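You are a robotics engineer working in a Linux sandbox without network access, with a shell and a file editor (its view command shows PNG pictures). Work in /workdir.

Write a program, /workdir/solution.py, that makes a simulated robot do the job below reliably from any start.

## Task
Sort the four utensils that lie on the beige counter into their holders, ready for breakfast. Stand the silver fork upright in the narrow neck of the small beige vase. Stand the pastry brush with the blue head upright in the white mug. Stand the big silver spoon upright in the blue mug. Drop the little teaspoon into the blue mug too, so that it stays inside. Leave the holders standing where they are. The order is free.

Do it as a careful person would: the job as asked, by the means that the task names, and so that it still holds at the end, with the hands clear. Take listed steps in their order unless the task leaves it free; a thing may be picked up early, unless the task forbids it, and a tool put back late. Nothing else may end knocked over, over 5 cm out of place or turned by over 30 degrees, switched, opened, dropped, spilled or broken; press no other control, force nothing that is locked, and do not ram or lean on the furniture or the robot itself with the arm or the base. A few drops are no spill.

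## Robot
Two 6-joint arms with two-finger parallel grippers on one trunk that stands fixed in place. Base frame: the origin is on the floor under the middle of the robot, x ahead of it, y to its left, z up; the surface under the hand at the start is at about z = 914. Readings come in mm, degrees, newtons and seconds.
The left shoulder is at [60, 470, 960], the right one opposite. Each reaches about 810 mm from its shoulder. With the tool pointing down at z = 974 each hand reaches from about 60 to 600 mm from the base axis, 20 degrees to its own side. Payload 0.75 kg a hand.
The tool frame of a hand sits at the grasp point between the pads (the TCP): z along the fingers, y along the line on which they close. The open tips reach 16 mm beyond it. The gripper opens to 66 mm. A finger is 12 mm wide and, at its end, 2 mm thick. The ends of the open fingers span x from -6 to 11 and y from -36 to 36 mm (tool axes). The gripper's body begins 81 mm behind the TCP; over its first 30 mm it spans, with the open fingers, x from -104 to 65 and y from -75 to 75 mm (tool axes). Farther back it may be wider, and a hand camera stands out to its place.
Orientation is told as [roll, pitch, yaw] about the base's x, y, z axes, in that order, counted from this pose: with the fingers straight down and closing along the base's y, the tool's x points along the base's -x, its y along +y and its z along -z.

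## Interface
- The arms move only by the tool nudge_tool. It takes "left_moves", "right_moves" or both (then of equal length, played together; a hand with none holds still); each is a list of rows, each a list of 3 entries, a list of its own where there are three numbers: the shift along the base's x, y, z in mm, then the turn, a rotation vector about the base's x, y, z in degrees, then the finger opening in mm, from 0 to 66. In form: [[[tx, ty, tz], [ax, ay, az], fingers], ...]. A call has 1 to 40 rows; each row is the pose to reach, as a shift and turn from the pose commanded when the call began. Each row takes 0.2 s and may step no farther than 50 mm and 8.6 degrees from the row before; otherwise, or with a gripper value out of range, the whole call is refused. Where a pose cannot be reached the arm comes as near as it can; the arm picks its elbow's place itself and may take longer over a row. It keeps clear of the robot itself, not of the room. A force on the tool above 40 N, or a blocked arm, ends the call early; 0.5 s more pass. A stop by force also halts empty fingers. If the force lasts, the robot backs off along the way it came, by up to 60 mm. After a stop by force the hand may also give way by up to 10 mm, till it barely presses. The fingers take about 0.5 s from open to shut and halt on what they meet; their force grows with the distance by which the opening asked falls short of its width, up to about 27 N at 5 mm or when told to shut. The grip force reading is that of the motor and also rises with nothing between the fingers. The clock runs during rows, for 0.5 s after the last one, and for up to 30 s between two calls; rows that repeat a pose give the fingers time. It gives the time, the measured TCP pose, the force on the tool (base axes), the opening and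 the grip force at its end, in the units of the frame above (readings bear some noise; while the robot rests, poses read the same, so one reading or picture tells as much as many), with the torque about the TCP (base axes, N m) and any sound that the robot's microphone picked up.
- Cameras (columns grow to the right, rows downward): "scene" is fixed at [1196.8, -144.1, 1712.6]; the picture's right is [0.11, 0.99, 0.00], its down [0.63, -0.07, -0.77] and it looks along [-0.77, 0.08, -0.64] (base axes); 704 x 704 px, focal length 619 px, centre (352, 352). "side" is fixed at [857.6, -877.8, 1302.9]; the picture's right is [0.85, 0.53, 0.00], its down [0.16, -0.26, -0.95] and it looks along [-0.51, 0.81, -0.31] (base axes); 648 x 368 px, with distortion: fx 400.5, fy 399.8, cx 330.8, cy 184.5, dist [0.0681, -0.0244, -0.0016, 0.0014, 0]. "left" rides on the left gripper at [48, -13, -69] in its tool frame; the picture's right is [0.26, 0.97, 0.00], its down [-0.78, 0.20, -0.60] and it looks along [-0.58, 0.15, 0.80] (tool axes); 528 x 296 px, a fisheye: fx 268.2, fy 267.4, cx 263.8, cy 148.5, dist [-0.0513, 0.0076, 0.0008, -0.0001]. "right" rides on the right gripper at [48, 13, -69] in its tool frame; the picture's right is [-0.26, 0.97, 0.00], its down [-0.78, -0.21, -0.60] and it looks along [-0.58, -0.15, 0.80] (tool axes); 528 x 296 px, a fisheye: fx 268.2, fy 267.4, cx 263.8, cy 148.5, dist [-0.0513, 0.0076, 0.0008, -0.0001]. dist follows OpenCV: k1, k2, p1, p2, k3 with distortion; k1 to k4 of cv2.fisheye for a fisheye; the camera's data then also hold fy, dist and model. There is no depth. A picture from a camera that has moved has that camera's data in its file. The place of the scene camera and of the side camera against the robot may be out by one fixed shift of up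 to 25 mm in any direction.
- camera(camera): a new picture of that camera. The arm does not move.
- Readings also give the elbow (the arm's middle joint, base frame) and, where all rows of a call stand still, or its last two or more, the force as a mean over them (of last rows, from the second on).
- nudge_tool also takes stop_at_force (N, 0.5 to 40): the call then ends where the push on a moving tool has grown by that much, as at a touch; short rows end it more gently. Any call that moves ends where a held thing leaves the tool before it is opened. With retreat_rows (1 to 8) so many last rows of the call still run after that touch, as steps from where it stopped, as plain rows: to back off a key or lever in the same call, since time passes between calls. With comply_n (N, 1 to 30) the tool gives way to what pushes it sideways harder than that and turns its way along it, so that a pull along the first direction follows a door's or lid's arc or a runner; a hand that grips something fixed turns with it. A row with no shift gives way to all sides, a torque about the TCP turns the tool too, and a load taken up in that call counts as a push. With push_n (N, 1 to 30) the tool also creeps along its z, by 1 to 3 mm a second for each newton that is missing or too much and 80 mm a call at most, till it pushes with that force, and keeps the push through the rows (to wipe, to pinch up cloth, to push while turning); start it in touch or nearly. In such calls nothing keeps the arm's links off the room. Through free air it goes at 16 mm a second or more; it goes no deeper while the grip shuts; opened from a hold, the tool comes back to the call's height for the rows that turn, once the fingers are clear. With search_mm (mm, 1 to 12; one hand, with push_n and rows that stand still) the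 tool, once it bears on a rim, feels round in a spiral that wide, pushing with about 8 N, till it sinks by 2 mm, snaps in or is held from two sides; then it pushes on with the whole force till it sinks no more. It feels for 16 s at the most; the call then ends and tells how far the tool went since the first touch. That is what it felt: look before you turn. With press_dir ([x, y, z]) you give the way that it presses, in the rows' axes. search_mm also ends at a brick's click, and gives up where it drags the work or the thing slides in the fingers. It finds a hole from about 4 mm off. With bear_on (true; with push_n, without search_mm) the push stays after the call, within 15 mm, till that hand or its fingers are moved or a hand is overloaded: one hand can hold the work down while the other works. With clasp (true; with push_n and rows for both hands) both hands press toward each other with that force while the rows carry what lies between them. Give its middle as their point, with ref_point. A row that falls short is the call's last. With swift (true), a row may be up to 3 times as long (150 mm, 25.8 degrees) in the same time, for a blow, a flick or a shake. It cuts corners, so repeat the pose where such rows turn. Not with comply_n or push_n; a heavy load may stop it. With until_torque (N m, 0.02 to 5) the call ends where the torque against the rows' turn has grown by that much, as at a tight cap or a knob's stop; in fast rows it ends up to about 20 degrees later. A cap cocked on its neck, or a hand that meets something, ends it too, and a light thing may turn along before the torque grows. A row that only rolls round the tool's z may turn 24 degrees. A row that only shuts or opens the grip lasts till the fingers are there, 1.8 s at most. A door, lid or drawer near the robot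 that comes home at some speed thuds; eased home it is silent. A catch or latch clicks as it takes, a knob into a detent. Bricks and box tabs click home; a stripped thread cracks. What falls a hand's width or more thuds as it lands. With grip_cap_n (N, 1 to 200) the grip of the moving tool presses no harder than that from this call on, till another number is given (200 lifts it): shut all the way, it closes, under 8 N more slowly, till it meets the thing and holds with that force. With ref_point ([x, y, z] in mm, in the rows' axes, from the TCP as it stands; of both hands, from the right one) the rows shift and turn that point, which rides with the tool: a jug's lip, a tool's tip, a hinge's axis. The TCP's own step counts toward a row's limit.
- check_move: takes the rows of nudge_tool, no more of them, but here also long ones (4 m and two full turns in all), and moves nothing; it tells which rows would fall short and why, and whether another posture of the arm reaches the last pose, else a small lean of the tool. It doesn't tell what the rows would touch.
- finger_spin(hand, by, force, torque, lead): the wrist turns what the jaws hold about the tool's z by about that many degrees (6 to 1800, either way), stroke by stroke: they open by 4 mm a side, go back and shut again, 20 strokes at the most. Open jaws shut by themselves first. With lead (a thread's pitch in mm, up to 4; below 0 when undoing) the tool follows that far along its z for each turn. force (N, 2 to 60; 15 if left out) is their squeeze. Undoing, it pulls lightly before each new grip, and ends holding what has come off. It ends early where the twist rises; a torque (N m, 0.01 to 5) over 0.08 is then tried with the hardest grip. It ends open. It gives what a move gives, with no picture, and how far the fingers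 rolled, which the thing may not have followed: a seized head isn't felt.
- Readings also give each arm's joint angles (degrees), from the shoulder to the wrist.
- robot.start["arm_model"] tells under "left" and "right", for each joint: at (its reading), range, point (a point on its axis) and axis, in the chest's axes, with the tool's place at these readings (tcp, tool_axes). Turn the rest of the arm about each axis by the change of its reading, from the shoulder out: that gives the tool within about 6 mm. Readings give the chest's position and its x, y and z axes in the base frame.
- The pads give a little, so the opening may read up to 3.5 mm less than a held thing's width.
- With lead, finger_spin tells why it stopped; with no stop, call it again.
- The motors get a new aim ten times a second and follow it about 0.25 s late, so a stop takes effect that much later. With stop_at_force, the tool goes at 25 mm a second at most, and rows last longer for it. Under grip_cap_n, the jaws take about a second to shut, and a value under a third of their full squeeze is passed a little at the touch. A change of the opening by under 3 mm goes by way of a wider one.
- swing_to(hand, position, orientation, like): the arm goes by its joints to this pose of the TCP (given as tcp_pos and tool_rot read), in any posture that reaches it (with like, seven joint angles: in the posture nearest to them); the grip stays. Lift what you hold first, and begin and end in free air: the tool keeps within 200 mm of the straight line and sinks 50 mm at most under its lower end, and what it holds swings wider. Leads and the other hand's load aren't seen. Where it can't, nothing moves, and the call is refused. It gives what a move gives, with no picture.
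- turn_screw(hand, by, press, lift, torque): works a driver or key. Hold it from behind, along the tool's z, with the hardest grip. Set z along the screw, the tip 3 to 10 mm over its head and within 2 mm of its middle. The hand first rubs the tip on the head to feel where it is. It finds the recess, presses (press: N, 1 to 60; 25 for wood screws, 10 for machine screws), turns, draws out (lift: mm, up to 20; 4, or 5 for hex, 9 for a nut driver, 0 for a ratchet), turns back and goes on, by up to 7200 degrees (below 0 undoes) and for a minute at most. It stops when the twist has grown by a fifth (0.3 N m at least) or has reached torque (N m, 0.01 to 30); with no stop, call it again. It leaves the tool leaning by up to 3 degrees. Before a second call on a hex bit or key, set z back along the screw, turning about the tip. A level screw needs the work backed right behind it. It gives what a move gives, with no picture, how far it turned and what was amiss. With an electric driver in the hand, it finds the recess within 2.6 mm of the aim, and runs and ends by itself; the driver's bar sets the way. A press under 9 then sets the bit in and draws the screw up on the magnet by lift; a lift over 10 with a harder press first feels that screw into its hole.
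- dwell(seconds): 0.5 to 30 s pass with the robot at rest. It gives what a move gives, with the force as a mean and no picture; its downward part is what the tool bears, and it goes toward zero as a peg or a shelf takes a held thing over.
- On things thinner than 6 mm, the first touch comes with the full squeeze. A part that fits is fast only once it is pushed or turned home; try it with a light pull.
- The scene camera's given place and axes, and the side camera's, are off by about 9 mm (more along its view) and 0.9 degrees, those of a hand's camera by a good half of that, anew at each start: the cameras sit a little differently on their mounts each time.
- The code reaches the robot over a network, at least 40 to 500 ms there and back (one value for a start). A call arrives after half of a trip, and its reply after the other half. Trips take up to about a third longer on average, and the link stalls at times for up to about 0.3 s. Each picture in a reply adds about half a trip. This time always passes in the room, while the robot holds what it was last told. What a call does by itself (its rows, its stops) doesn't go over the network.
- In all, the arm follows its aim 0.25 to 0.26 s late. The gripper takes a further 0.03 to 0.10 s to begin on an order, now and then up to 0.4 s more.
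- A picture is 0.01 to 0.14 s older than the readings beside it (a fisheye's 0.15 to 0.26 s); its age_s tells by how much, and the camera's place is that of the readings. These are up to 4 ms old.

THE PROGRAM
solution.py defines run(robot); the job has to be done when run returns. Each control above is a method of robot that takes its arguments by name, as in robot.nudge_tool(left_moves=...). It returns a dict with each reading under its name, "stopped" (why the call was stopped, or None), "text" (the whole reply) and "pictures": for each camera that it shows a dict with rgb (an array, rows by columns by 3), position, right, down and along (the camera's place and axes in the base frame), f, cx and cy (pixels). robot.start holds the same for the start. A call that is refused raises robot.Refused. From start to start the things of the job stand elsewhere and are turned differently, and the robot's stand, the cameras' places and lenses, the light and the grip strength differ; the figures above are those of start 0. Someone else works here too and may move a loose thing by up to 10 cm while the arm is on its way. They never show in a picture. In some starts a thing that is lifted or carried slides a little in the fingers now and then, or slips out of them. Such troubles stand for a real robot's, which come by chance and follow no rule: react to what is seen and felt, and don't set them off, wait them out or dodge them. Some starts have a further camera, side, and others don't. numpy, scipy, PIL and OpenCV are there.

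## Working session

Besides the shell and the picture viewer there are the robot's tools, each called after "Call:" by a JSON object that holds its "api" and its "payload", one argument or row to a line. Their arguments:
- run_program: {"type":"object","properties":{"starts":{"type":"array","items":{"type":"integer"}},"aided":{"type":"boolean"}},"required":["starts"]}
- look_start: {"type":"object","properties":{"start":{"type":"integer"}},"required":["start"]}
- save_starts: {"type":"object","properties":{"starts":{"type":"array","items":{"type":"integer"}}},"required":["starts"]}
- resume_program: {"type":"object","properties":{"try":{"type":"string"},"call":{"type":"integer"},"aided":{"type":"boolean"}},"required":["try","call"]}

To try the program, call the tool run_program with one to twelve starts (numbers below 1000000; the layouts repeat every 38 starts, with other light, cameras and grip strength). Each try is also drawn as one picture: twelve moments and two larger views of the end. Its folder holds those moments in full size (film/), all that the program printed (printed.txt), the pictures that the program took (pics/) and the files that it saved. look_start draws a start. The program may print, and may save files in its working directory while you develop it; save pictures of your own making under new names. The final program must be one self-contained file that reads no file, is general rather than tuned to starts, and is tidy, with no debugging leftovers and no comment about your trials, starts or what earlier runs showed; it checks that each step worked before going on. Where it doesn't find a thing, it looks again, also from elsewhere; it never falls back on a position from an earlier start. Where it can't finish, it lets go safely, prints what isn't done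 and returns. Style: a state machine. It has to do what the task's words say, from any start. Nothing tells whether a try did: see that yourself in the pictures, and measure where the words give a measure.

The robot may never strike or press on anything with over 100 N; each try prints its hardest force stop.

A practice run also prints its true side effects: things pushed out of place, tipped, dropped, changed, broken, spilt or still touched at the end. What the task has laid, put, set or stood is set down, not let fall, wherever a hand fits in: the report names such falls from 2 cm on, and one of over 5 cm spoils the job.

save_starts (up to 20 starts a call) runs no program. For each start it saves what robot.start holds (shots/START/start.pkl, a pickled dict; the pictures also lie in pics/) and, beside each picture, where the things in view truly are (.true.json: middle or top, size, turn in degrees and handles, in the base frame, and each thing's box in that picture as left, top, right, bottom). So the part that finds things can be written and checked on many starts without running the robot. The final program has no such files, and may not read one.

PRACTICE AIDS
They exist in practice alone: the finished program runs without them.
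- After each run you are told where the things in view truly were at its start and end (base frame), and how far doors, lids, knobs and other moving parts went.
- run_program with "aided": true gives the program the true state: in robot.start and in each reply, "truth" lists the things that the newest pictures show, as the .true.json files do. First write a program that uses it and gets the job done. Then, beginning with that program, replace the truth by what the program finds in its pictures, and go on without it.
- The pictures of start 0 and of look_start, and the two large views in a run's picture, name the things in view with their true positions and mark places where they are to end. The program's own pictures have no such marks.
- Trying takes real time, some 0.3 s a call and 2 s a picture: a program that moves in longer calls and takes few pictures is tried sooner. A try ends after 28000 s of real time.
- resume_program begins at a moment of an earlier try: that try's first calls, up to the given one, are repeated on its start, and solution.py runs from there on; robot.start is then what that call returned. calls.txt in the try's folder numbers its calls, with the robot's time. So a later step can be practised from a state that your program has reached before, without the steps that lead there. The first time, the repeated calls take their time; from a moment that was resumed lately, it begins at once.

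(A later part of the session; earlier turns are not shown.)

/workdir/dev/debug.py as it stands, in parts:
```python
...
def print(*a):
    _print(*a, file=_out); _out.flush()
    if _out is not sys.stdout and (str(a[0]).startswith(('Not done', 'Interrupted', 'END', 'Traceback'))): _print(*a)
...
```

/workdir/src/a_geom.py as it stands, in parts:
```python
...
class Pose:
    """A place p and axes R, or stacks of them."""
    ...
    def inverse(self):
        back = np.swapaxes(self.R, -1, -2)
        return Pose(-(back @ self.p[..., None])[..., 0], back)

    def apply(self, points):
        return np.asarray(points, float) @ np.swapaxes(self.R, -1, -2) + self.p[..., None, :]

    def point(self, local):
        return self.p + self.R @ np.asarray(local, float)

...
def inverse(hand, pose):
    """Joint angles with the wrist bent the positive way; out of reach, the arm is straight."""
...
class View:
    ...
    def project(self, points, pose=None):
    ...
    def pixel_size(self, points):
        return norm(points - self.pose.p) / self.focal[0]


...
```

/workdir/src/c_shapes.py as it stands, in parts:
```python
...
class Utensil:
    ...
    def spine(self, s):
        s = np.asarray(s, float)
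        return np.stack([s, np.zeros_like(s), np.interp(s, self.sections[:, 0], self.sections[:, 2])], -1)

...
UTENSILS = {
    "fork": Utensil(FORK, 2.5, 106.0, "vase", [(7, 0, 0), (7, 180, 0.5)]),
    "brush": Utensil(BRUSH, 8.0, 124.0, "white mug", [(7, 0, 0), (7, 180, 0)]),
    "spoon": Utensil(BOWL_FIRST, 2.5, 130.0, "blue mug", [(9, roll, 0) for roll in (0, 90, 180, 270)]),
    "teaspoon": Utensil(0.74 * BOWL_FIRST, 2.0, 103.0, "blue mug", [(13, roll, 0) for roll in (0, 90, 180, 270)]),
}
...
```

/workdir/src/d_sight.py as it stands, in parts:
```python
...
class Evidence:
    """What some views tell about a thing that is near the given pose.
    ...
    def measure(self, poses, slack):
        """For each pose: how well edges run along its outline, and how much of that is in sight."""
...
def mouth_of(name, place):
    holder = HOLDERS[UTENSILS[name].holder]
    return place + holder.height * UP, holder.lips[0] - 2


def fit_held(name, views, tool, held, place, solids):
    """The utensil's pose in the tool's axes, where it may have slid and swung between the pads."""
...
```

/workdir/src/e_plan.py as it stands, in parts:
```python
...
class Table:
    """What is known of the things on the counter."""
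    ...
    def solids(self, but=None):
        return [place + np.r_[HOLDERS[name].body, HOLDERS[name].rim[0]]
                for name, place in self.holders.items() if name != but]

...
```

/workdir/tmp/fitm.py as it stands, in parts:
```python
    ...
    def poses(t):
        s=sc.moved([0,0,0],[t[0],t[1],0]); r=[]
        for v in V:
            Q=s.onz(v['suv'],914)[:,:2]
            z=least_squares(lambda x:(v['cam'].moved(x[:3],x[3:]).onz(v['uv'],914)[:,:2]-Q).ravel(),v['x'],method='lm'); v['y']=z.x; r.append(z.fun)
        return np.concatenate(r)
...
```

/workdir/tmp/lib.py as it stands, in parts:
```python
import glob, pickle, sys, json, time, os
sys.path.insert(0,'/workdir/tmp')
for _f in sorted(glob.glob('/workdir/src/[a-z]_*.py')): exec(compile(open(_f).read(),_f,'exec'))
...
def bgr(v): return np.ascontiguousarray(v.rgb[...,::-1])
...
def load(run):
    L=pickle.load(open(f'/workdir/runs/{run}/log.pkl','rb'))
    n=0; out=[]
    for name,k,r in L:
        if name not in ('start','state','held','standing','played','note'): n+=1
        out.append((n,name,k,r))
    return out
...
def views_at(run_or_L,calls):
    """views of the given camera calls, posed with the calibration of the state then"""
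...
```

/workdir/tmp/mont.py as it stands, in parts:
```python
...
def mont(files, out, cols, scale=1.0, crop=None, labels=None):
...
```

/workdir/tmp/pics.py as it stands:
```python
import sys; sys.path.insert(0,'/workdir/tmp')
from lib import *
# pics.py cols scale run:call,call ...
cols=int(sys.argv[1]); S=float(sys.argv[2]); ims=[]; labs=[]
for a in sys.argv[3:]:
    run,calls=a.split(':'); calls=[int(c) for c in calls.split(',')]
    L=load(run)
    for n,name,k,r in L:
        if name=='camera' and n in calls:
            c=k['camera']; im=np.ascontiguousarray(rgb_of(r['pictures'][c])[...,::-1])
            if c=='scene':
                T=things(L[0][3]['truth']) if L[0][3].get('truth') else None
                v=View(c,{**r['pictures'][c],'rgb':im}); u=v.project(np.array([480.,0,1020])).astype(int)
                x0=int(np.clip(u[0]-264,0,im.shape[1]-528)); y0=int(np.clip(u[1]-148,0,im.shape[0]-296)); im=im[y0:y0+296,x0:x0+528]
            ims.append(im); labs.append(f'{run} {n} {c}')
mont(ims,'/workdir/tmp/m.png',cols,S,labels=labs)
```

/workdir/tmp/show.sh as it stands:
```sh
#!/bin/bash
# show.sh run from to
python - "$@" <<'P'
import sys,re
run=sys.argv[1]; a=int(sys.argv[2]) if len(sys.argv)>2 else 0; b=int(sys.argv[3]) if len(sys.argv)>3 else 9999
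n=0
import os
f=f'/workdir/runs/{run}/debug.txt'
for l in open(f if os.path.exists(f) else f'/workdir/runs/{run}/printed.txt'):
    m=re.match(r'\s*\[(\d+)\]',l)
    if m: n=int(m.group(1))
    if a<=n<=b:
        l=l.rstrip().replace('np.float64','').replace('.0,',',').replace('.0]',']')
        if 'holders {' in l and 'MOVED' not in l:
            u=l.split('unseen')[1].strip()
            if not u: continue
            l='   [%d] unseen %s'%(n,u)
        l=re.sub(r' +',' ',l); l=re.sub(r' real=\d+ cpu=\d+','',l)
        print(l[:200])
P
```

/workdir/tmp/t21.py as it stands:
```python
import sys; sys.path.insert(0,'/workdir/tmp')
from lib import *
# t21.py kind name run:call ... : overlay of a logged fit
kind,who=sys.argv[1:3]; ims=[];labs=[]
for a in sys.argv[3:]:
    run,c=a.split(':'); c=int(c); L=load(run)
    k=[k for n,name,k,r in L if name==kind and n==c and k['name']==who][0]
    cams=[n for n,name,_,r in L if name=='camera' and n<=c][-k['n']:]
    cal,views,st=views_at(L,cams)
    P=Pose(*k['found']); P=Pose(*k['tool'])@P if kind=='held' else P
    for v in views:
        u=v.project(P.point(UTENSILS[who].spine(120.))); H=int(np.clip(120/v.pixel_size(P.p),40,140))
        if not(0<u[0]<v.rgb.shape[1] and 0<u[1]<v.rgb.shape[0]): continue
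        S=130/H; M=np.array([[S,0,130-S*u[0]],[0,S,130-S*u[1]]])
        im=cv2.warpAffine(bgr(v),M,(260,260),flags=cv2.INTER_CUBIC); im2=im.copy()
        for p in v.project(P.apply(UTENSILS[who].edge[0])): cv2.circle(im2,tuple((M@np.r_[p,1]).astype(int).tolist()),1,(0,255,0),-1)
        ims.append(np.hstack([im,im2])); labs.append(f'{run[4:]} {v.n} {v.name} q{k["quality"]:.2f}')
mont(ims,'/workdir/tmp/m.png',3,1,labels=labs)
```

Call:
{"api": "run_program", "payload": {
  "starts": [0,2,4,11,45,46,47,12,13,14,16,19],
  "aided": true
}}

```text
start 0: the program ran to its end; ended at 604 s after 241 calls; force stops 0; side effects: none; picture: runs/007_start0/film.png
truly, at the start (base frame, mm): spoon middle [590.0, 141.0, 923.0], turned 173.0 degrees; mug middle [430.0, 31.0, 961.0], turned 27.0 degrees; fork middle [513.0, -432.0, 925.0], turned 77.0 degrees; small vase middle [688.0, -122.0, 959.0], turned -78.0 degrees; pastry brush middle [571.0, -205.0, 920.0], turned -179.0 degrees; mug middle [552.0, -118.0, 961.0], turned 3.0 degrees; teaspoon middle [459.0, 263.0, 921.0], turned 40.0 degrees; cutlery drawer middle [486.0, 422.0, 751.0], slid to 0.0 (shut 0.0, open 380.0)
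truly, at the end (base frame, mm): spoon middle [398.0, -12.0, 1007.0], turned 85.0 degrees; mug middle [427.0, 30.0, 961.0], turned 25.0 degrees; fork middle [678.0, -139.0, 1008.0], turned -119.0 degrees; small vase middle [688.0, -122.0, 959.0], turned -78.0 degrees; pastry brush middle [527.0, -151.0, 1023.0], turned -99.0 degrees; mug middle [552.0, -118.0, 961.0], turned 3.0 degrees; teaspoon middle [428.0, 46.0, 989.0], turned -116.0 degrees; cutlery drawer middle [486.0, 422.0, 751.0], slid to 0.0 (shut 0.0, open 380.0)
truly, parts that move: cutlery drawer slides from 0 (shut) to 380 (open) mm: 0 at the start, 0 to 0 on the way, 0 at the end; dial turns from 0 (shut) to 355 (open) degrees: 0 at the start, 0 to 0 on the way, 0 at the end; utensil drawer slides from 0 (shut) to 380 (open) mm: 0 at the start, 0 to 0 on the way, 0 at the end
Interrupted in recover: stopped in row 1 (right hand): the held thing left the tool; the commanded pose is now the measured one
END real=1319 cpu=137 mem=383

start 2: the program ran to its end; ended at 207 s after 84 calls; force stops 0; side effects: fork is still touched; picture: runs/007_start2/film.png
truly, at the start (base frame, mm): spoon middle [643.0, 269.0, 923.0], turned 164.0 degrees; mug middle [493.0, 98.0, 961.0], turned -67.0 degrees; fork middle [429.0, -290.0, 925.0], turned -110.0 degrees; small vase middle [615.0, 122.0, 959.0], turned 148.0 degrees; pastry brush middle [609.0, -154.0, 920.0], turned 169.0 degrees; mug middle [422.0, -61.0, 961.0], turned 162.0 degrees; teaspoon middle [487.0, 350.0, 921.0], turned -118.0 degrees
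truly, at the end (base frame, mm): spoon middle [643.0, 269.0, 923.0], turned 164.0 degrees; mug middle [493.0, 98.0, 961.0], turned -67.0 degrees; fork middle [469.0, -68.0, 1230.0], turned 174.0 degrees; small vase middle [615.0, 122.0, 959.0], turned 148.0 degrees; pastry brush middle [609.0, -154.0, 920.0], turned 169.0 degrees; mug middle [422.0, -61.0, 961.0], turned 162.0 degrees; teaspoon middle [487.0, 350.0, 921.0], turned -118.0 degrees
truly, parts that move: dial turns from 0 (shut) to 355 (open) degrees: 0 at the start, 0 to 0 on the way, 0 at the end
Interrupted in hand_over: a pose is out of reach
Interrupted in hand_over: a pose is out of reach
Interrupted in set_down: there is no free spot
Interrupted in set_down: there is no free spot
Interrupted in set_down: there is no free spot
Interrupted in set_down: there is no free spot
Interrupted in set_down: there is no free spot
Interrupted in set_down: there is no free spot
Interrupted in set_down: there is no free spot
Interrupted in set_down: there is no free spot
Interrupted in set_down: there is no free spot
Interrupted in set_down: there is no free spot
Interrupted in set_down: there is no free spot
Interrupted in set_down: there is no free spot
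Interrupted in set_down: there is no free spot
Interrupted in set_down: there is no free spot
Interrupted in set_down: there is no free spot
Interrupted in set_down: there is no free spot
Not done: the fork is not seen in the vase.
Not done: the brush is not seen in the white mug.
Not done: the spoon is not seen in the blue mug.
Not done: the teaspoon is not seen in the blue mug.
END real=523 cpu=51 mem=286

start 4: the program ran to its end; ended at 437 s after 197 calls; force stops 0; side effects: none; picture: runs/007_start4/film.png
truly, at the start (base frame, mm): spoon middle [459.0, 200.0, 923.0], turned -17.0 degrees; mug middle [512.0, 80.0, 961.0], turned 0.0 degrees; fork middle [496.0, -272.0, 925.0], turned -35.0 degrees; small vase middle [666.0, 62.0, 959.0], turned 153.0 degrees; pastry brush middle [550.0, -149.0, 920.0], turned 5.0 degrees; mug middle [521.0, -38.0, 961.0], turned -90.0 degrees; teaspoon middle [537.0, 372.0, 921.0], turned 104.0 degrees
truly, at the end (base frame, mm): spoon middle [481.0, 56.0, 1001.0], turned 39.0 degrees; mug middle [512.0, 80.0, 961.0], turned 0.0 degrees; fork middle [661.0, 77.0, 1011.0], turned 118.0 degrees; small vase middle [666.0, 62.0, 959.0], turned 153.0 degrees; pastry brush middle [487.0, -13.0, 1020.0], turned 168.0 degrees; mug middle [521.0, -38.0, 961.0], turned -90.0 degrees; teaspoon middle [470.0, 79.0, 988.0], turned 8.0 degrees
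truly, parts that move: dial turns from 0 (shut) to 355 (open) degrees: 0 at the start, 0 to 0 on the way, 0 at the end; utensil drawer slides from 0 (shut) to 380 (open) mm: 0 at the start, 0 to 0 on the way, 0 at the end; cutlery drawer slides from 0 (shut) to 380 (open) mm: 0 at the start, 0 to 0 on the way, 0 at the end
END real=1048 cpu=111 mem=371

start 11: the program ran to its end; ended at 531 s after 232 calls; force stops 2, the hardest at 40 N; side effects: none; picture: runs/007_start11/film.png
truly, at the start (base frame, mm): spoon middle [500.0, 264.0, 923.0], turned 0.0 degrees; mug middle [469.0, 184.0, 961.0], turned 2.0 degrees; fork middle [527.0, -242.0, 925.0], turned -69.0 degrees; small vase middle [685.0, 151.0, 959.0], turned -172.0 degrees; pastry brush middle [513.0, -84.0, 920.0], turned -3.0 degrees; mug middle [379.0, 21.0, 961.0], turned -73.0 degrees; teaspoon middle [418.0, 389.0, 921.0], turned -28.0 degrees
truly, at the end (base frame, mm): spoon middle [432.0, 163.0, 1014.0], turned 79.0 degrees; mug middle [461.0, 191.0, 961.0], turned -9.0 degrees; fork middle [697.0, 135.0, 1013.0], turned -53.0 degrees; small vase middle [685.0, 151.0, 959.0], turned -172.0 degrees; pastry brush middle [341.0, 33.0, 1023.0], turned -168.0 degrees; mug middle [379.0, 21.0, 961.0], turned -73.0 degrees; teaspoon middle [448.0, 222.0, 989.0], turned -103.0 degrees
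truly, parts that move: dial turns from 0 (shut) to 355 (open) degrees: 0 at the start, 0 to 0 on the way, 0 at the end; utensil drawer slides from 0 (shut) to 380 (open) mm: 0 at the start, 0 to 0 on the way, 0 at the end; cutlery drawer slides from 0 (shut) to 380 (open) mm: 0 at the start, 0 to 0 on the way, 0 at the end
Interrupted in grasp: stopped in row 1 (left hand): the force on the tool passed its limit at 40 N (the readings are from after the stop); the commanded pose is now the measured one
Interrupted in grasp: stopped in row 1 (left hand): the force on the tool passed its limit at 40 N (the readings are from after the stop); the commanded pose is now the measured one
END real=1139 cpu=103 mem=371

start 45: the program ran to its end; ended at 503 s after 194 calls; force stops 0; side effects: none; picture: runs/007_start45/film.png
truly, at the start (base frame, mm): spoon middle [550.0, 225.0, 923.0], turned -12.0 degrees; mug middle [354.0, 120.0, 961.0], turned -79.0 degrees; fork middle [568.0, -263.0, 925.0], turned 119.0 degrees; small vase middle [670.0, 125.0, 959.0], turned -18.0 degrees; pastry brush middle [470.0, -66.0, 920.0], turned 90.0 degrees; mug middle [342.0, -28.0, 961.0], turned 164.0 degrees; teaspoon middle [399.0, 316.0, 921.0], turned -77.0 degrees; towel drawer middle [486.0, -493.0, 751.0], slid to 0.0 (shut 0.0, open 380.0)
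truly, at the end (base frame, mm): spoon middle [328.0, 116.0, 1001.0], turned 54.0 degrees; mug middle [354.0, 120.0, 961.0], turned -79.0 degrees; fork middle [677.0, 109.0, 1016.0], turned -91.0 degrees; small vase middle [670.0, 125.0, 959.0], turned -18.0 degrees; pastry brush middle [371.0, -2.0, 1024.0], turned 67.0 degrees; mug middle [342.0, -28.0, 961.0], turned 164.0 degrees; teaspoon middle [365.0, 164.0, 992.0], turned -110.0 degrees; towel drawer middle [486.0, -493.0, 751.0], slid to 0.0 (shut 0.0, open 380.0); cutlery drawer middle [486.0, 522.0, 751.0], slid to 0.0 (shut 0.0, open 380.0)
truly, parts that move: towel drawer slides from 0 (shut) to 380 (open) mm: 0 at the start, 0 to 0 on the way, 0 at the end; dial turns from 0 (shut) to 355 (open) degrees: 0 at the start, 0 to 0 on the way, 0 at the end; cutlery drawer slides from 0 (shut) to 380 (open) mm: 0 at the start, 0 to 0 on the way, 0 at the end
END real=1086 cpu=103 mem=372

start 46: the program ran to its end; ended at 419 s after 190 calls; force stops 0; side effects: none; picture: runs/007_start46/film.png
truly, at the start (base frame, mm): spoon middle [594.0, 186.0, 923.0], turned 3.0 degrees; mug middle [412.0, 96.0, 961.0], turned -173.0 degrees; fork middle [417.0, -257.0, 925.0], turned -54.0 degrees; small vase middle [590.0, -2.0, 959.0], turned 46.0 degrees; pastry brush middle [500.0, -134.0, 920.0], turned 0.0 degrees; mug middle [447.0, -54.0, 961.0], turned 8.0 degrees; teaspoon middle [476.0, 349.0, 921.0], turned -60.0 degrees
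truly, at the end (base frame, mm): spoon middle [448.0, 76.0, 999.0], turned 111.0 degrees; mug middle [412.0, 96.0, 961.0], turned -173.0 degrees; fork middle [585.0, -20.0, 1009.0], turned -99.0 degrees; small vase middle [590.0, -2.0, 959.0], turned 46.0 degrees; pastry brush middle [401.0, -38.0, 1023.0], turned 149.0 degrees; mug middle [447.0, -54.0, 961.0], turned 8.0 degrees; teaspoon middle [428.0, 80.0, 981.0], turned 137.0 degrees
truly, parts that move: dial turns from 0 (shut) to 355 (open) degrees: 0 at the start, 0 to 0 on the way, 0 at the end; utensil drawer slides from 0 (shut) to 380 (open) mm: 0 at the start, 0 to 0 on the way, 0 at the end; cutlery drawer slides from 0 (shut) to 380 (open) mm: 0 at the start, 0 to 0 on the way, 0 at the end
END real=967 cpu=98 mem=381

start 47: the program ran to its end; ended at 506 s after 208 calls; force stops 0; side effects: none; picture: runs/007_start47/film.png
truly, at the start (base frame, mm): spoon middle [604.0, 272.0, 923.0], turned 6.0 degrees; mug middle [515.0, 147.0, 961.0], turned 172.0 degrees; fork middle [557.0, -291.0, 925.0], turned 61.0 degrees; small vase middle [674.0, 134.0, 959.0], turned -59.0 degrees; pastry brush middle [457.0, -51.0, 920.0], turned 174.0 degrees; mug middle [541.0, 40.0, 961.0], turned 180.0 degrees; teaspoon middle [606.0, 470.0, 921.0], turned 28.0 degrees; towel drawer middle [436.0, -443.0, 751.0], slid to 0.0 (shut 0.0, open 380.0)
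truly, at the end (base frame, mm): spoon middle [552.0, 124.0, 998.0], turned 119.0 degrees; mug middle [515.0, 146.0, 961.0], turned 171.0 degrees; fork middle [669.0, 149.0, 1010.0], turned 109.0 degrees; small vase middle [674.0, 134.0, 959.0], turned -59.0 degrees; pastry brush middle [553.0, 7.0, 1023.0], turned -93.0 degrees; mug middle [541.0, 40.0, 961.0], turned 180.0 degrees; teaspoon middle [505.0, 136.0, 989.0], turned 8.0 degrees
truly, parts that move: towel drawer slides from 0 (shut) to 380 (open) mm: 0 at the start, 0 to 0 on the way, 0 at the end; dial turns from 0 (shut) to 355 (open) degrees: 0 at the start, 0 to 0 on the way, 0 at the end
END real=1134 cpu=102 mem=364

start 12: the program ran to its end; ended at 679 s after 275 calls; force stops 0; side effects: none; picture: runs/007_start12/film.png
truly, at the start (base frame, mm): spoon middle [501.0, 164.0, 923.0], turned 0.0 degrees; mug middle [363.0, 74.0, 961.0], turned -170.0 degrees; fork middle [488.0, -375.0, 925.0], turned -85.0 degrees; small vase middle [520.0, 15.0, 959.0], turned 109.0 degrees; pastry brush middle [393.0, -201.0, 920.0], turned 25.0 degrees; mug middle [394.0, -45.0, 961.0], turned -163.0 degrees; teaspoon middle [482.0, 300.0, 921.0], turned -144.0 degrees
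truly, at the end (base frame, mm): spoon middle [386.0, 107.0, 1014.0], turned -115.0 degrees; mug middle [363.0, 74.0, 961.0], turned -170.0 degrees; fork middle [518.0, -4.0, 1008.0], turned -90.0 degrees; small vase middle [520.0, 15.0, 959.0], turned 109.0 degrees; pastry brush middle [423.0, -71.0, 1023.0], turned -71.0 degrees; mug middle [394.0, -45.0, 961.0], turned -163.0 degrees; teaspoon middle [406.0, 70.0, 987.0], turned -175.0 degrees
truly, parts that move: dial turns from 0 (shut) to 355 (open) degrees: 0 at the start, 0 to 0 on the way, 0 at the end; utensil drawer slides from 0 (shut) to 380 (open) mm: 0 at the start, 0 to 0 on the way, 0 at the end; cutlery drawer slides from 0 (shut) to 380 (open) mm: 0 at the start, 0 to 0 on the way, 0 at the end
Interrupted in grasp: stopped in row 7 (right hand): the held thing left the tool; the commanded pose is now the measured one
Interrupted in recover: stopped in row 1 (left hand): the held thing left the tool; the commanded pose is now the measured one
Interrupted in grasp: stopped in row 1 (left hand): the held thing left the tool; the commanded pose is now the measured one
END real=1427 cpu=189 mem=394

start 13: the program ran to its end; ended at 555 s after 213 calls; force stops 0; side effects: none; picture: runs/007_start13/film.png
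truly, at the start (base frame, mm): spoon middle [597.0, 236.0, 923.0], turned 146.0 degrees; mug middle [440.0, 83.0, 961.0], turned -177.0 degrees; fork middle [533.0, -224.0, 925.0], turned -24.0 degrees; small vase middle [630.0, 22.0, 959.0], turned 117.0 degrees; pastry brush middle [558.0, -94.0, 920.0], turned -163.0 degrees; mug middle [378.0, -76.0, 961.0], turned 119.0 degrees; teaspoon middle [349.0, 418.0, 921.0], turned -99.0 degrees
truly, at the end (base frame, mm): spoon middle [471.0, 133.0, 998.0], turned 59.0 degrees; mug middle [460.0, 159.0, 961.0], turned -178.0 degrees; fork middle [622.0, 5.0, 1008.0], turned -118.0 degrees; small vase middle [630.0, 22.0, 959.0], turned 117.0 degrees; pastry brush middle [405.0, -121.0, 1017.0], turned -61.0 degrees; mug middle [378.0, -76.0, 961.0], turned 119.0 degrees; teaspoon middle [449.0, 163.0, 989.0], turned -12.0 degrees; cutlery drawer middle [486.0, 422.0, 751.0], slid to 0.0 (shut 0.0, open 380.0)
truly, parts that move: dial turns from 0 (shut) to 355 (open) degrees: 0 at the start, 0 to 0 on the way, 0 at the end; utensil drawer slides from 0 (shut) to 380 (open) mm: 0 at the start, 0 to 0 on the way, 0 at the end; cutlery drawer slides from 0 (shut) to 380 (open) mm: 0 at the start, 0 to 0 on the way, 0 at the end
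Interrupted in hand_over: a pose is out of reach
END real=1214 cpu=128 mem=375

start 14: the program ran to its end; ended at 470 s after 192 calls; force stops 0; side effects: none; picture: runs/007_start14/film.png
truly, at the start (base frame, mm): spoon middle [466.0, 139.0, 923.0], turned 179.0 degrees; mug middle [408.0, 37.0, 961.0], turned 136.0 degrees; fork middle [404.0, -304.0, 925.0], turned -48.0 degrees; small vase middle [577.0, 14.0, 959.0], turned -114.0 degrees; pastry brush middle [418.0, -170.0, 920.0], turned 0.0 degrees; mug middle [441.0, -92.0, 961.0], turned 7.0 degrees; teaspoon middle [490.0, 226.0, 921.0], turned 176.0 degrees
truly, at the end (base frame, mm): spoon middle [391.0, 19.0, 1015.0], turned 13.0 degrees; mug middle [408.0, 37.0, 961.0], turned 136.0 degrees; fork middle [573.0, -4.0, 1008.0], turned -99.0 degrees; small vase middle [577.0, 14.0, 959.0], turned -114.0 degrees; pastry brush middle [448.0, -115.0, 1024.0], turned -42.0 degrees; mug middle [441.0, -92.0, 961.0], turned 7.0 degrees; teaspoon middle [431.0, 49.0, 988.0], turned -109.0 degrees
truly, parts that move: dial turns from 0 (shut) to 355 (open) degrees: 0 at the start, 0 to 0 on the way, 0 at the end; utensil drawer slides from 0 (shut) to 380 (open) mm: 0 at the start, 0 to 0 on the way, 0 at the end
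END real=1032 cpu=103 mem=376

start 16: the program ran to its end; ended at 545 s after 216 calls; force stops 0; side effects: none; picture: runs/007_start16/film.png
truly, at the start (base frame, mm): spoon middle [476.0, 75.0, 923.0], turned -163.0 degrees; mug middle [462.0, -25.0, 961.0], turned 180.0 degrees; fork middle [435.0, -424.0, 925.0], turned 176.0 degrees; small vase middle [609.0, -128.0, 959.0], turned 175.0 degrees; pastry brush middle [410.0, -258.0, 920.0], turned 11.0 degrees; mug middle [497.0, -134.0, 961.0], turned 172.0 degrees; teaspoon middle [508.0, 244.0, 921.0], turned 87.0 degrees
truly, at the end (base frame, mm): spoon middle [498.0, -48.0, 998.0], turned 110.0 degrees; mug middle [462.0, -25.0, 961.0], turned 180.0 degrees; fork middle [608.0, -148.0, 1012.0], turned -96.0 degrees; small vase middle [609.0, -128.0, 959.0], turned 175.0 degrees; pastry brush middle [516.0, -170.0, 1015.0], turned -89.0 degrees; mug middle [497.0, -134.0, 961.0], turned 172.0 degrees; teaspoon middle [451.0, -28.0, 989.0], turned -2.0 degrees
truly, parts that move: dial turns from 0 (shut) to 355 (open) degrees: 0 at the start, 0 to 0 on the way, 0 at the end; utensil drawer slides from 0 (shut) to 380 (open) mm: 0 at the start, 0 to 0 on the way, 0 at the end; cutlery drawer slides from 0 (shut) to 380 (open) mm: 0 at the start, 0 to 0 on the way, 0 at the end
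Interrupted in grasp: stopped in row 9 (left hand): the held thing left the tool; the commanded pose is now the measured one
END real=1161 cpu=128 mem=375

start 19: the program ran to its end; ended at 374 s after 172 calls; force stops 0; side effects: none; picture: runs/007_start19/film.png
truly, at the start (base frame, mm): spoon middle [496.0, 261.0, 923.0], turned 0.0 degrees; mug middle [513.0, 26.0, 961.0], turned -25.0 degrees; fork middle [453.0, -400.0, 925.0], turned -73.0 degrees; small vase middle [645.0, -69.0, 959.0], turned -123.0 degrees; pastry brush middle [372.0, -196.0, 920.0], turned -172.0 degrees; mug middle [361.0, -86.0, 961.0], turned -15.0 degrees; teaspoon middle [321.0, 285.0, 921.0], turned 102.0 degrees
truly, at the end (base frame, mm): spoon middle [487.0, 8.0, 1001.0], turned 50.0 degrees; mug middle [513.0, 26.0, 961.0], turned -25.0 degrees; fork middle [638.0, -87.0, 1008.0], turned -111.0 degrees; small vase middle [645.0, -69.0, 959.0], turned -123.0 degrees; pastry brush middle [345.0, -115.0, 1023.0], turned -89.0 degrees; mug middle [361.0, -86.0, 961.0], turned -15.0 degrees; teaspoon middle [470.0, 31.0, 989.0], turned 22.0 degrees
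truly, parts that move: dial turns from 0 (shut) to 355 (open) degrees: 0 at the start, 0 to 0 on the way, 0 at the end; utensil drawer slides from 0 (shut) to 380 (open) mm: 0 at the start, 0 to 0 on the way, 0 at the end; cutlery drawer slides from 0 (shut) to 380 (open) mm: 0 at the start, 0 to 0 on the way, 0 at the end
END real=932 cpu=102 mem=373
```

```bash
cd /workdir && cat > tmp/seq.py <<'P'
import sys,re; sys.path.insert(0,'/workdir/tmp')
from lib import *
AB=dict(survey='',choose='',search='SEARCH',approach='a',grasp='g',route='',hand_over='H',set_down='SETDOWN',carry='c',watch='w',aim='m',lower='l',release='r',verify='',recover='RECOVER',report='',review='',give_up='GIVEUP')
for run in sys.argv[1:]:
    L=load(run); out=''; cur=None; tilt={}
    for n,name,k,r in L:
        if name=='state':
            if k['name'] and k['name']!=cur: cur=k['name']; out+=' |%s@%d '%(cur[:2],n)
            a=AB.get(k['state'],k['state']); out+=a if len(a)<2 else ' %s@%d '%(a,n)
        for t in r.get('truth') or []:
            if t['name'] in('fork','pastry brush','spoon','teaspoon'): tilt[t['name'][:2]]=90-abs(t['tilt'])
    print(run[9:],out.replace('agcwmlr','ok').replace('agHcwmlr','okH'),' leans',[tilt.get(k) for k in('fo','pa','sp','te')])
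P
python tmp/seq.py 007_start{0,2,4,11,45,46,47,12,13,14,16,19}
```

```text
0  |fo@22 ok |br@58 agaag RECOVER@81  RECOVER@82  SEARCH@85 ok |sp@144 okH |te@199 ok  leans [-20, -9, 22, -16]
2  |fo@22 agH RECOVER@40 H RECOVER@48 H SETDOWN@50  RECOVER@52 H SETDOWN@54  RECOVER@54 H SETDOWN@56  RECOVER@56 H SETDOWN@58  RECOVER@58 H SETDOWN@60  RECOVER@60 H SETDOWN@62  RECOVER@62 H SETDOWN@64  RECOVER@64  GIVEUP@66  SETDOWN@66  RECOVER@66  SETDOWN@68  RECOVER@68  SETDOWN@70  RECOVER@70  SETDOWN@72  RECOVER@72  SETDOWN@74  RECOVER@74  SETDOWN@76  RECOVER@76  SETDOWN@78  RECOVER@78  SETDOWN@80  RECOVER@80  SETDOWN@82  RECOVER@82  GIVEUP@84   leans [51, 90, 90, 90]
4  |fo@22 okH |br@75 ok |sp@111 ok |te@150 ok  leans [9, -18, 8, 4]
11  |fo@22 okH |br@79 ok |sp@115 ok |te@158 ag RECOVER@172 ag RECOVER@185 ok  leans [-12, -8, 7, -17]
45  |fo@22 okH |br@75 ok |sp@114 ok |te@150 ok  leans [-3, -7, 29, -13]
46  |fo@22 ok |br@63 ok |sp@104 ok |te@148 ok  leans [-19, -9, 27, 29]
47  |fo@22 okH |br@78 ok |sp@122 ok |te@162 ok  leans [27, -9, 32, -16]
12  |fo@22 ok |br@58 ag RECOVER@70  SEARCH@74 ok |sp@123 ok |te@160 ag RECOVER@175  RECOVER@176  SEARCH@179 ag RECOVER@207 cwmwmwm SETDOWN@221 aok  leans [-19, -9, -14, 17]
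13  |fo@22 ok |br@59 ok |sp@96 aagH RECOVER@116 Hcwmlr SEARCH@157  |te@173 ok  leans [-19, -22, 33, -16]
14  |fo@22 ok |br@60 ok |sp@97 ok |te@133 agcwmlmcwmlr  leans [-19, 9, -11, -19]
16  |fo@22 ok |br@58 ok |sp@95 ok |te@134 ag RECOVER@148  SEARCH@151 agaok  leans [-14, -26, 33, -15]
19  |fo@22 ok |br@58 ok |sp@93 ok |te@130 ok  leans [-19, -10, 17, 4]
```

```bash
cd /workdir && tmp/show.sh 007_start2 24 84 | head -70
```

```text
 [25] lying q=0.59 | vs truth dc [2.3 2.2 0.2] z [915.5 935. ]/[914, 936] tilt 0 yaw -110.0 (0,-110)
 [25] found fork q=0.59 seen=1.6 at [ 431.5 -287.7 -110.2] up 1 | vs truth dc [2.5 2.3 0.2] z [915.5 935. ]/[914, 936] tilt 0 yaw -110.0 (0,-110)
[25] t=88 GRASP fork right [ 56. 0. 0. 180.]
 [26] reach r [ 445.7 -248.9 958.3] err [-0.5 0.2 1. ] 0.3 F [1.1, 0.7, 4.9] w 45.7
 [28] lying q=0.58 | vs truth dc [3.1 3.5 0.2] z [915.5 935. ]/[914, 936] tilt 0 yaw -110.0 (0,-110)
 [29] reach r [ 446.7 -247. 944.3] err [ 1. 0.7 -0.7] 0.2 F [4.5, 2.6, 5.9] w 28.9
 [31] reach r [ 446. -247.4 930.3] err [2.2 0.2 0.1] 0.2 F [-11.2, -8.5, 7.1] w 28.7
 [32] grip r 0 -> 8.9/23.7 F [-4.4, -3.3, 13.1] z 930.0
 [33] reach r [ 446. -247.4 960.3] err [-1.2 -0.4 -3. ] 0.3 F [-1, -0.9, -9] w 9.0
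 [34] reach r [ 435.2 -253.6 1010.3] err [ 0.8 -1.5 0.7] 0.1 F [2.3, 2.9, -5.9] w 9.0
[34] t=105 ROUTE fork right None
[34] t=105 HAND_OVER fork right None
 [35] glide r vias 1 to [ 28. 31. 74. 121. 59. -55.] err [ 0.2 1.1 -1.2]
 [37] glide l vias 0 to [ -34. 17. 87. -102. 42. -133.] err [ 0.4 -0.2 0.9]
 [38] reach l [ 473.6 37.6 1145.4] err [-0.9 -0. -0.4] 0.4 F [2, -0.6, 6.1] w 46.1
 [40] held q=0.43 seen=1.4 foot moved [36.8 -0.9 1. ] tcp-in-utensil [23.5 -0.4 6.6] w=8.9 | vs truth dc [-24.4 -38.9 -19.9] z [1068.5 1174.9]/[1091, 1198] tilt 108 yaw 155.0 (-29,-168)
Interrupted in hand_over: a pose is out of reach
[40] t=122 RECOVER fork right None
 [41] grip r 0 -> 8.9/23.9 F [-0.6, -0.6, 2.2] z 1160.8
 [42] grip l 46 -> 46.1/0.2 F [-0.1, -0.4, 3.2] z 1143.1
[42] t=126 ROUTE fork right None
[42] t=126 HAND_OVER fork right None
 [43] glide r vias 0 to [ 26. 35. 65. 129. 79. -33.] err [ 0.3 -0.2 -2.2]
 [46] glide l vias 1 to [-67. 19. 66. 59. 33. 61.] err [-0.5 -0.7 -0.2]
 [46] reach l [ 392.4 -69.9 1209.8] err [-1.3 -0.2 -0.6] 0.4 F [0.5, -2.1, 6.4] w 46.1
 [48] held q=0.46 seen=1.3 foot moved [ 12.3 -2.2 -17.7] tcp-in-utensil [ 1.5 -4.4 -4. ] w=8.9 | vs truth dc [ 24.8 -78.9 -51.8] z [1109.4 1233. ]/[1188, 1263] tilt 124 yaw 179.0 (-36,-116)
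Interrupted in hand_over: a pose is out of reach
[48] t=144 RECOVER fork right None
 [49] grip r 0 -> 8.9/24.5 F [-5.9, -2.7, 0.7] z 1232.5
 [50] grip l 46 -> 46.1/0.1 F [0.4, -0.6, 5.4] z 1207.4
[50] t=149 ROUTE fork right None
[50] t=149 HAND_OVER fork right None
[50] t=149 SET_DOWN fork right None
 [52] glide l vias 0 to [ 0. -19. 91. 0. 108. 0.] err [-0. 0.4 -1.5]
Interrupted in set_down: there is no free spot
[52] t=157 RECOVER fork right None
 [53] grip r 0 -> 2.4/24.4 F [-3, -2.4, 0.5] z 1230.5
 [54] grip l 46 -> 46.1/0.0 F [10.5, -1.4, 7.3] z 1154.1
[54] t=160 ROUTE fork right None
[54] t=160 HAND_OVER fork right None
[54] t=160 SET_DOWN fork right None
Interrupted in set_down: there is no free spot
[54] t=160 RECOVER fork right None
 [55] grip r 0 -> 2.4/24.4 F [-3.4, -1.6, 0.2] z 1230.3
 [56] grip l 46 -> 46.1/0.0 F [8.5, -0.7, 5.5] z 1154.0
[56] t=163 ROUTE fork right None
[56] t=163 HAND_OVER fork right None
[56] t=163 SET_DOWN fork right None
Interrupted in set_down: there is no free spot
[56] t=163 RECOVER fork right None
 [57] grip r 0 -> 2.4/24.0 F [-2.3, -0.6, -0.3] z 1230.2
 [58] grip l 46 -> 46.1/0.0 F [7.4, -0.4, 4.3] z 1153.9
[58] t=166 ROUTE fork right None
[58] t=166 HAND_OVER fork right None
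[58] t=166 SET_DOWN fork right None
Interrupted in set_down: there is no free spot
[58] t=166 RECOVER fork right None
 [59] grip r 0 -> 2.4/24.3 F [-2.4, -1.4, 0.4] z 1230.3
 [60] grip l 46 -> 46.1/0.0 F [6, -0.6, 3.3] z 1153.9
[60] t=170 ROUTE fork right None
[60] t=170 HAND_OVER fork right None
[60] t=170 SET_DOWN fork right None
Interrupted in set_down: there is no free spot
[60] t=170 RECOVER fork right None
 [61] grip r 0 -> 2.4/24.2 F [-2.3, -1.4, 0.1] z 1230.1
 [62] grip l 46 -> 46.1/0.1 F [6.4, -1.3, 2.3] z 1154.0
[62] t=173 ROUTE fork right None
[62] t=173 HAND_OVER fork right None
[62] t=173 SET_DOWN fork right None
Interrupted in set_down: there is no free spot
```

```bash
cd /workdir && python tmp/t21.py held fork 007_start2:40 007_start2:48 && cp tmp/m.png tmp/m1.png && python tmp/pics.py 2 1.3 007_start2:39,40,47,48
```

```text
(no output)
```

View /workdir/tmp/m.png

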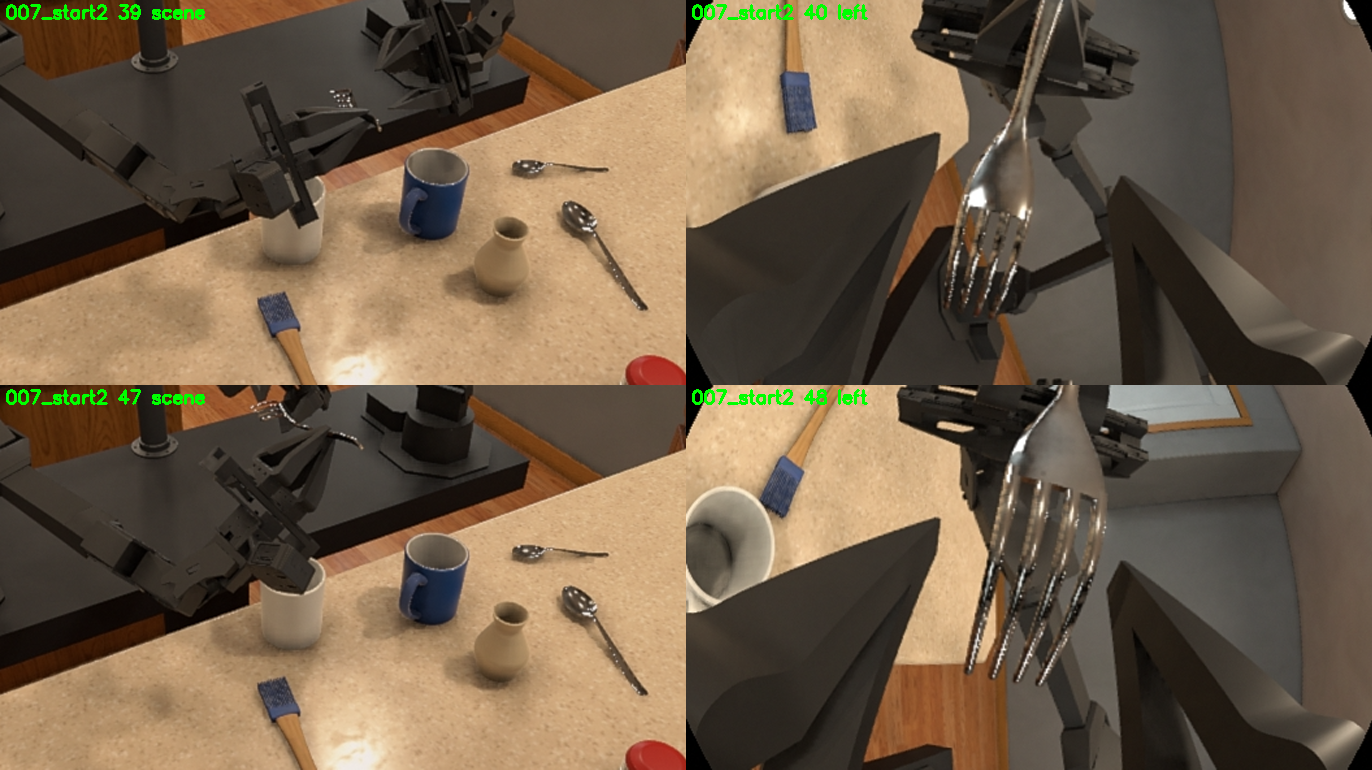

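View /workdir/tmp/m1.png

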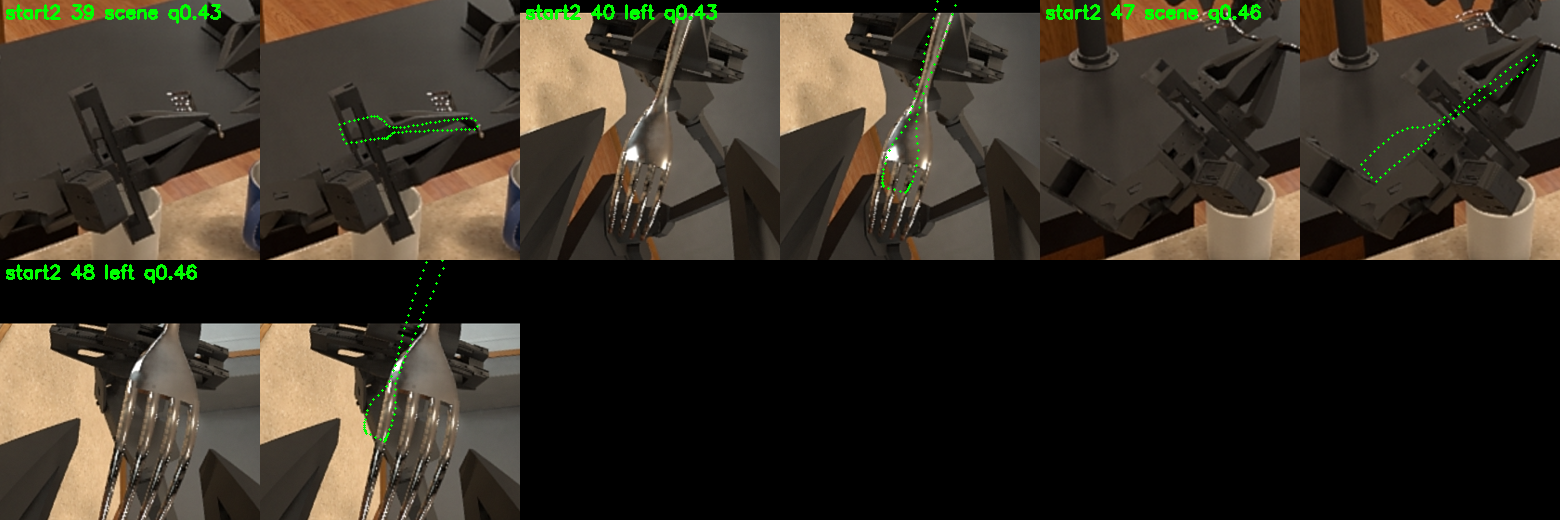

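```bash
cd /workdir && cat > tmp/t22.py <<'P'
import sys; sys.path.insert(0,'/workdir/tmp')
from lib import *
# refit logged held fits; overlay nominal (red) and new fit (green)
def centre_of(name,P):
    e=UTENSILS[name].edge[0]; return P.point((e.min(0)+e.max(0))/2)
TN={'brush':'pastry brush'}
def case(run,c):
    L=load(run)
    k=[k for n,name,k,r in L if name=='held' and n==c][0]; who=k['name']
    cams=[n for n,name,_,r in L if name=='camera' and n<=c][-k['n']:]
    cal,views,st=views_at(L,cams)
    T=Table(holders=st['holders']); tr=None
    for v in views:
        for t in v.truth or []:
            if t['name']==TN.get(who,who): tr=t
    return k,who,views,T,tr,cal
def tiles(views,who,poses,labs,ims,lab):
    for v in views:
        P=poses[-1]; u=v.project(P.point(UTENSILS[who].spine(110.))); H=int(np.clip(130/v.pixel_size(P.p),40,170))
        S=150/H; M=np.array([[S,0,150-S*u[0]],[0,S,150-S*u[1]]])
        im=cv2.warpAffine(bgr(v),M,(300,300),flags=cv2.INTER_CUBIC)
        for P,col in zip(poses,[(0,0,255),(0,255,0),(255,128,0)]):
            for p in v.project(P.apply(UTENSILS[who].edge[0])): cv2.circle(im,tuple((M@np.r_[p,1]).astype(int).tolist()),1,col,-1)
        ims.append(im); labs.append(f'{lab} {v.name}')
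if __name__=='__main__':
    ims=[];labs=[]
    for a in sys.argv[1:]:
        run,c=a.split(':'); k,who,views,T,tr,cal=case(run,int(c))
        tool,held=Pose(*k['tool']),Pose(*k['held']); place=T.holders[UTENSILS[who].holder]; solids=T.solids(UTENSILS[who].holder)
        f=fit_held(who,views,tool,held,place,solids)
        ev=Evidence(views,UTENSILS[who].outline,tool@held,solids,mouth_of(who,place))
        for lab,P in (('nominal',tool@held),('fit',tool@f.pose)):
            a_,s_=ev.measure(Pose(P.p[None],P.R[None]),1.0); print(a,lab,'q %.2f seen %.2f'%(a_[0]/(s_[0]+.1),s_[0]),'dc',centre_of(who,P)-tr['centre'] if tr else '', 'grip',(tool.inverse()@P).inverse().p)
        tiles(views,who,[tool@held,tool@f.pose],labs,ims,a[9:])
    mont(ims,'/workdir/tmp/m.png',4,1.2,labels=labs)
P
python tmp/t22.py 007_start2:40
```

```text
007_start2:40 nominal q 0.18 seen 1.09 dc [ 1.36 -3.64  0.59] grip [54.41  0.03 16.03]
007_start2:40 fit q 0.43 seen 1.43 dc [-24.43 -38.95 -19.94] grip [23.51 -0.44  6.61]
```

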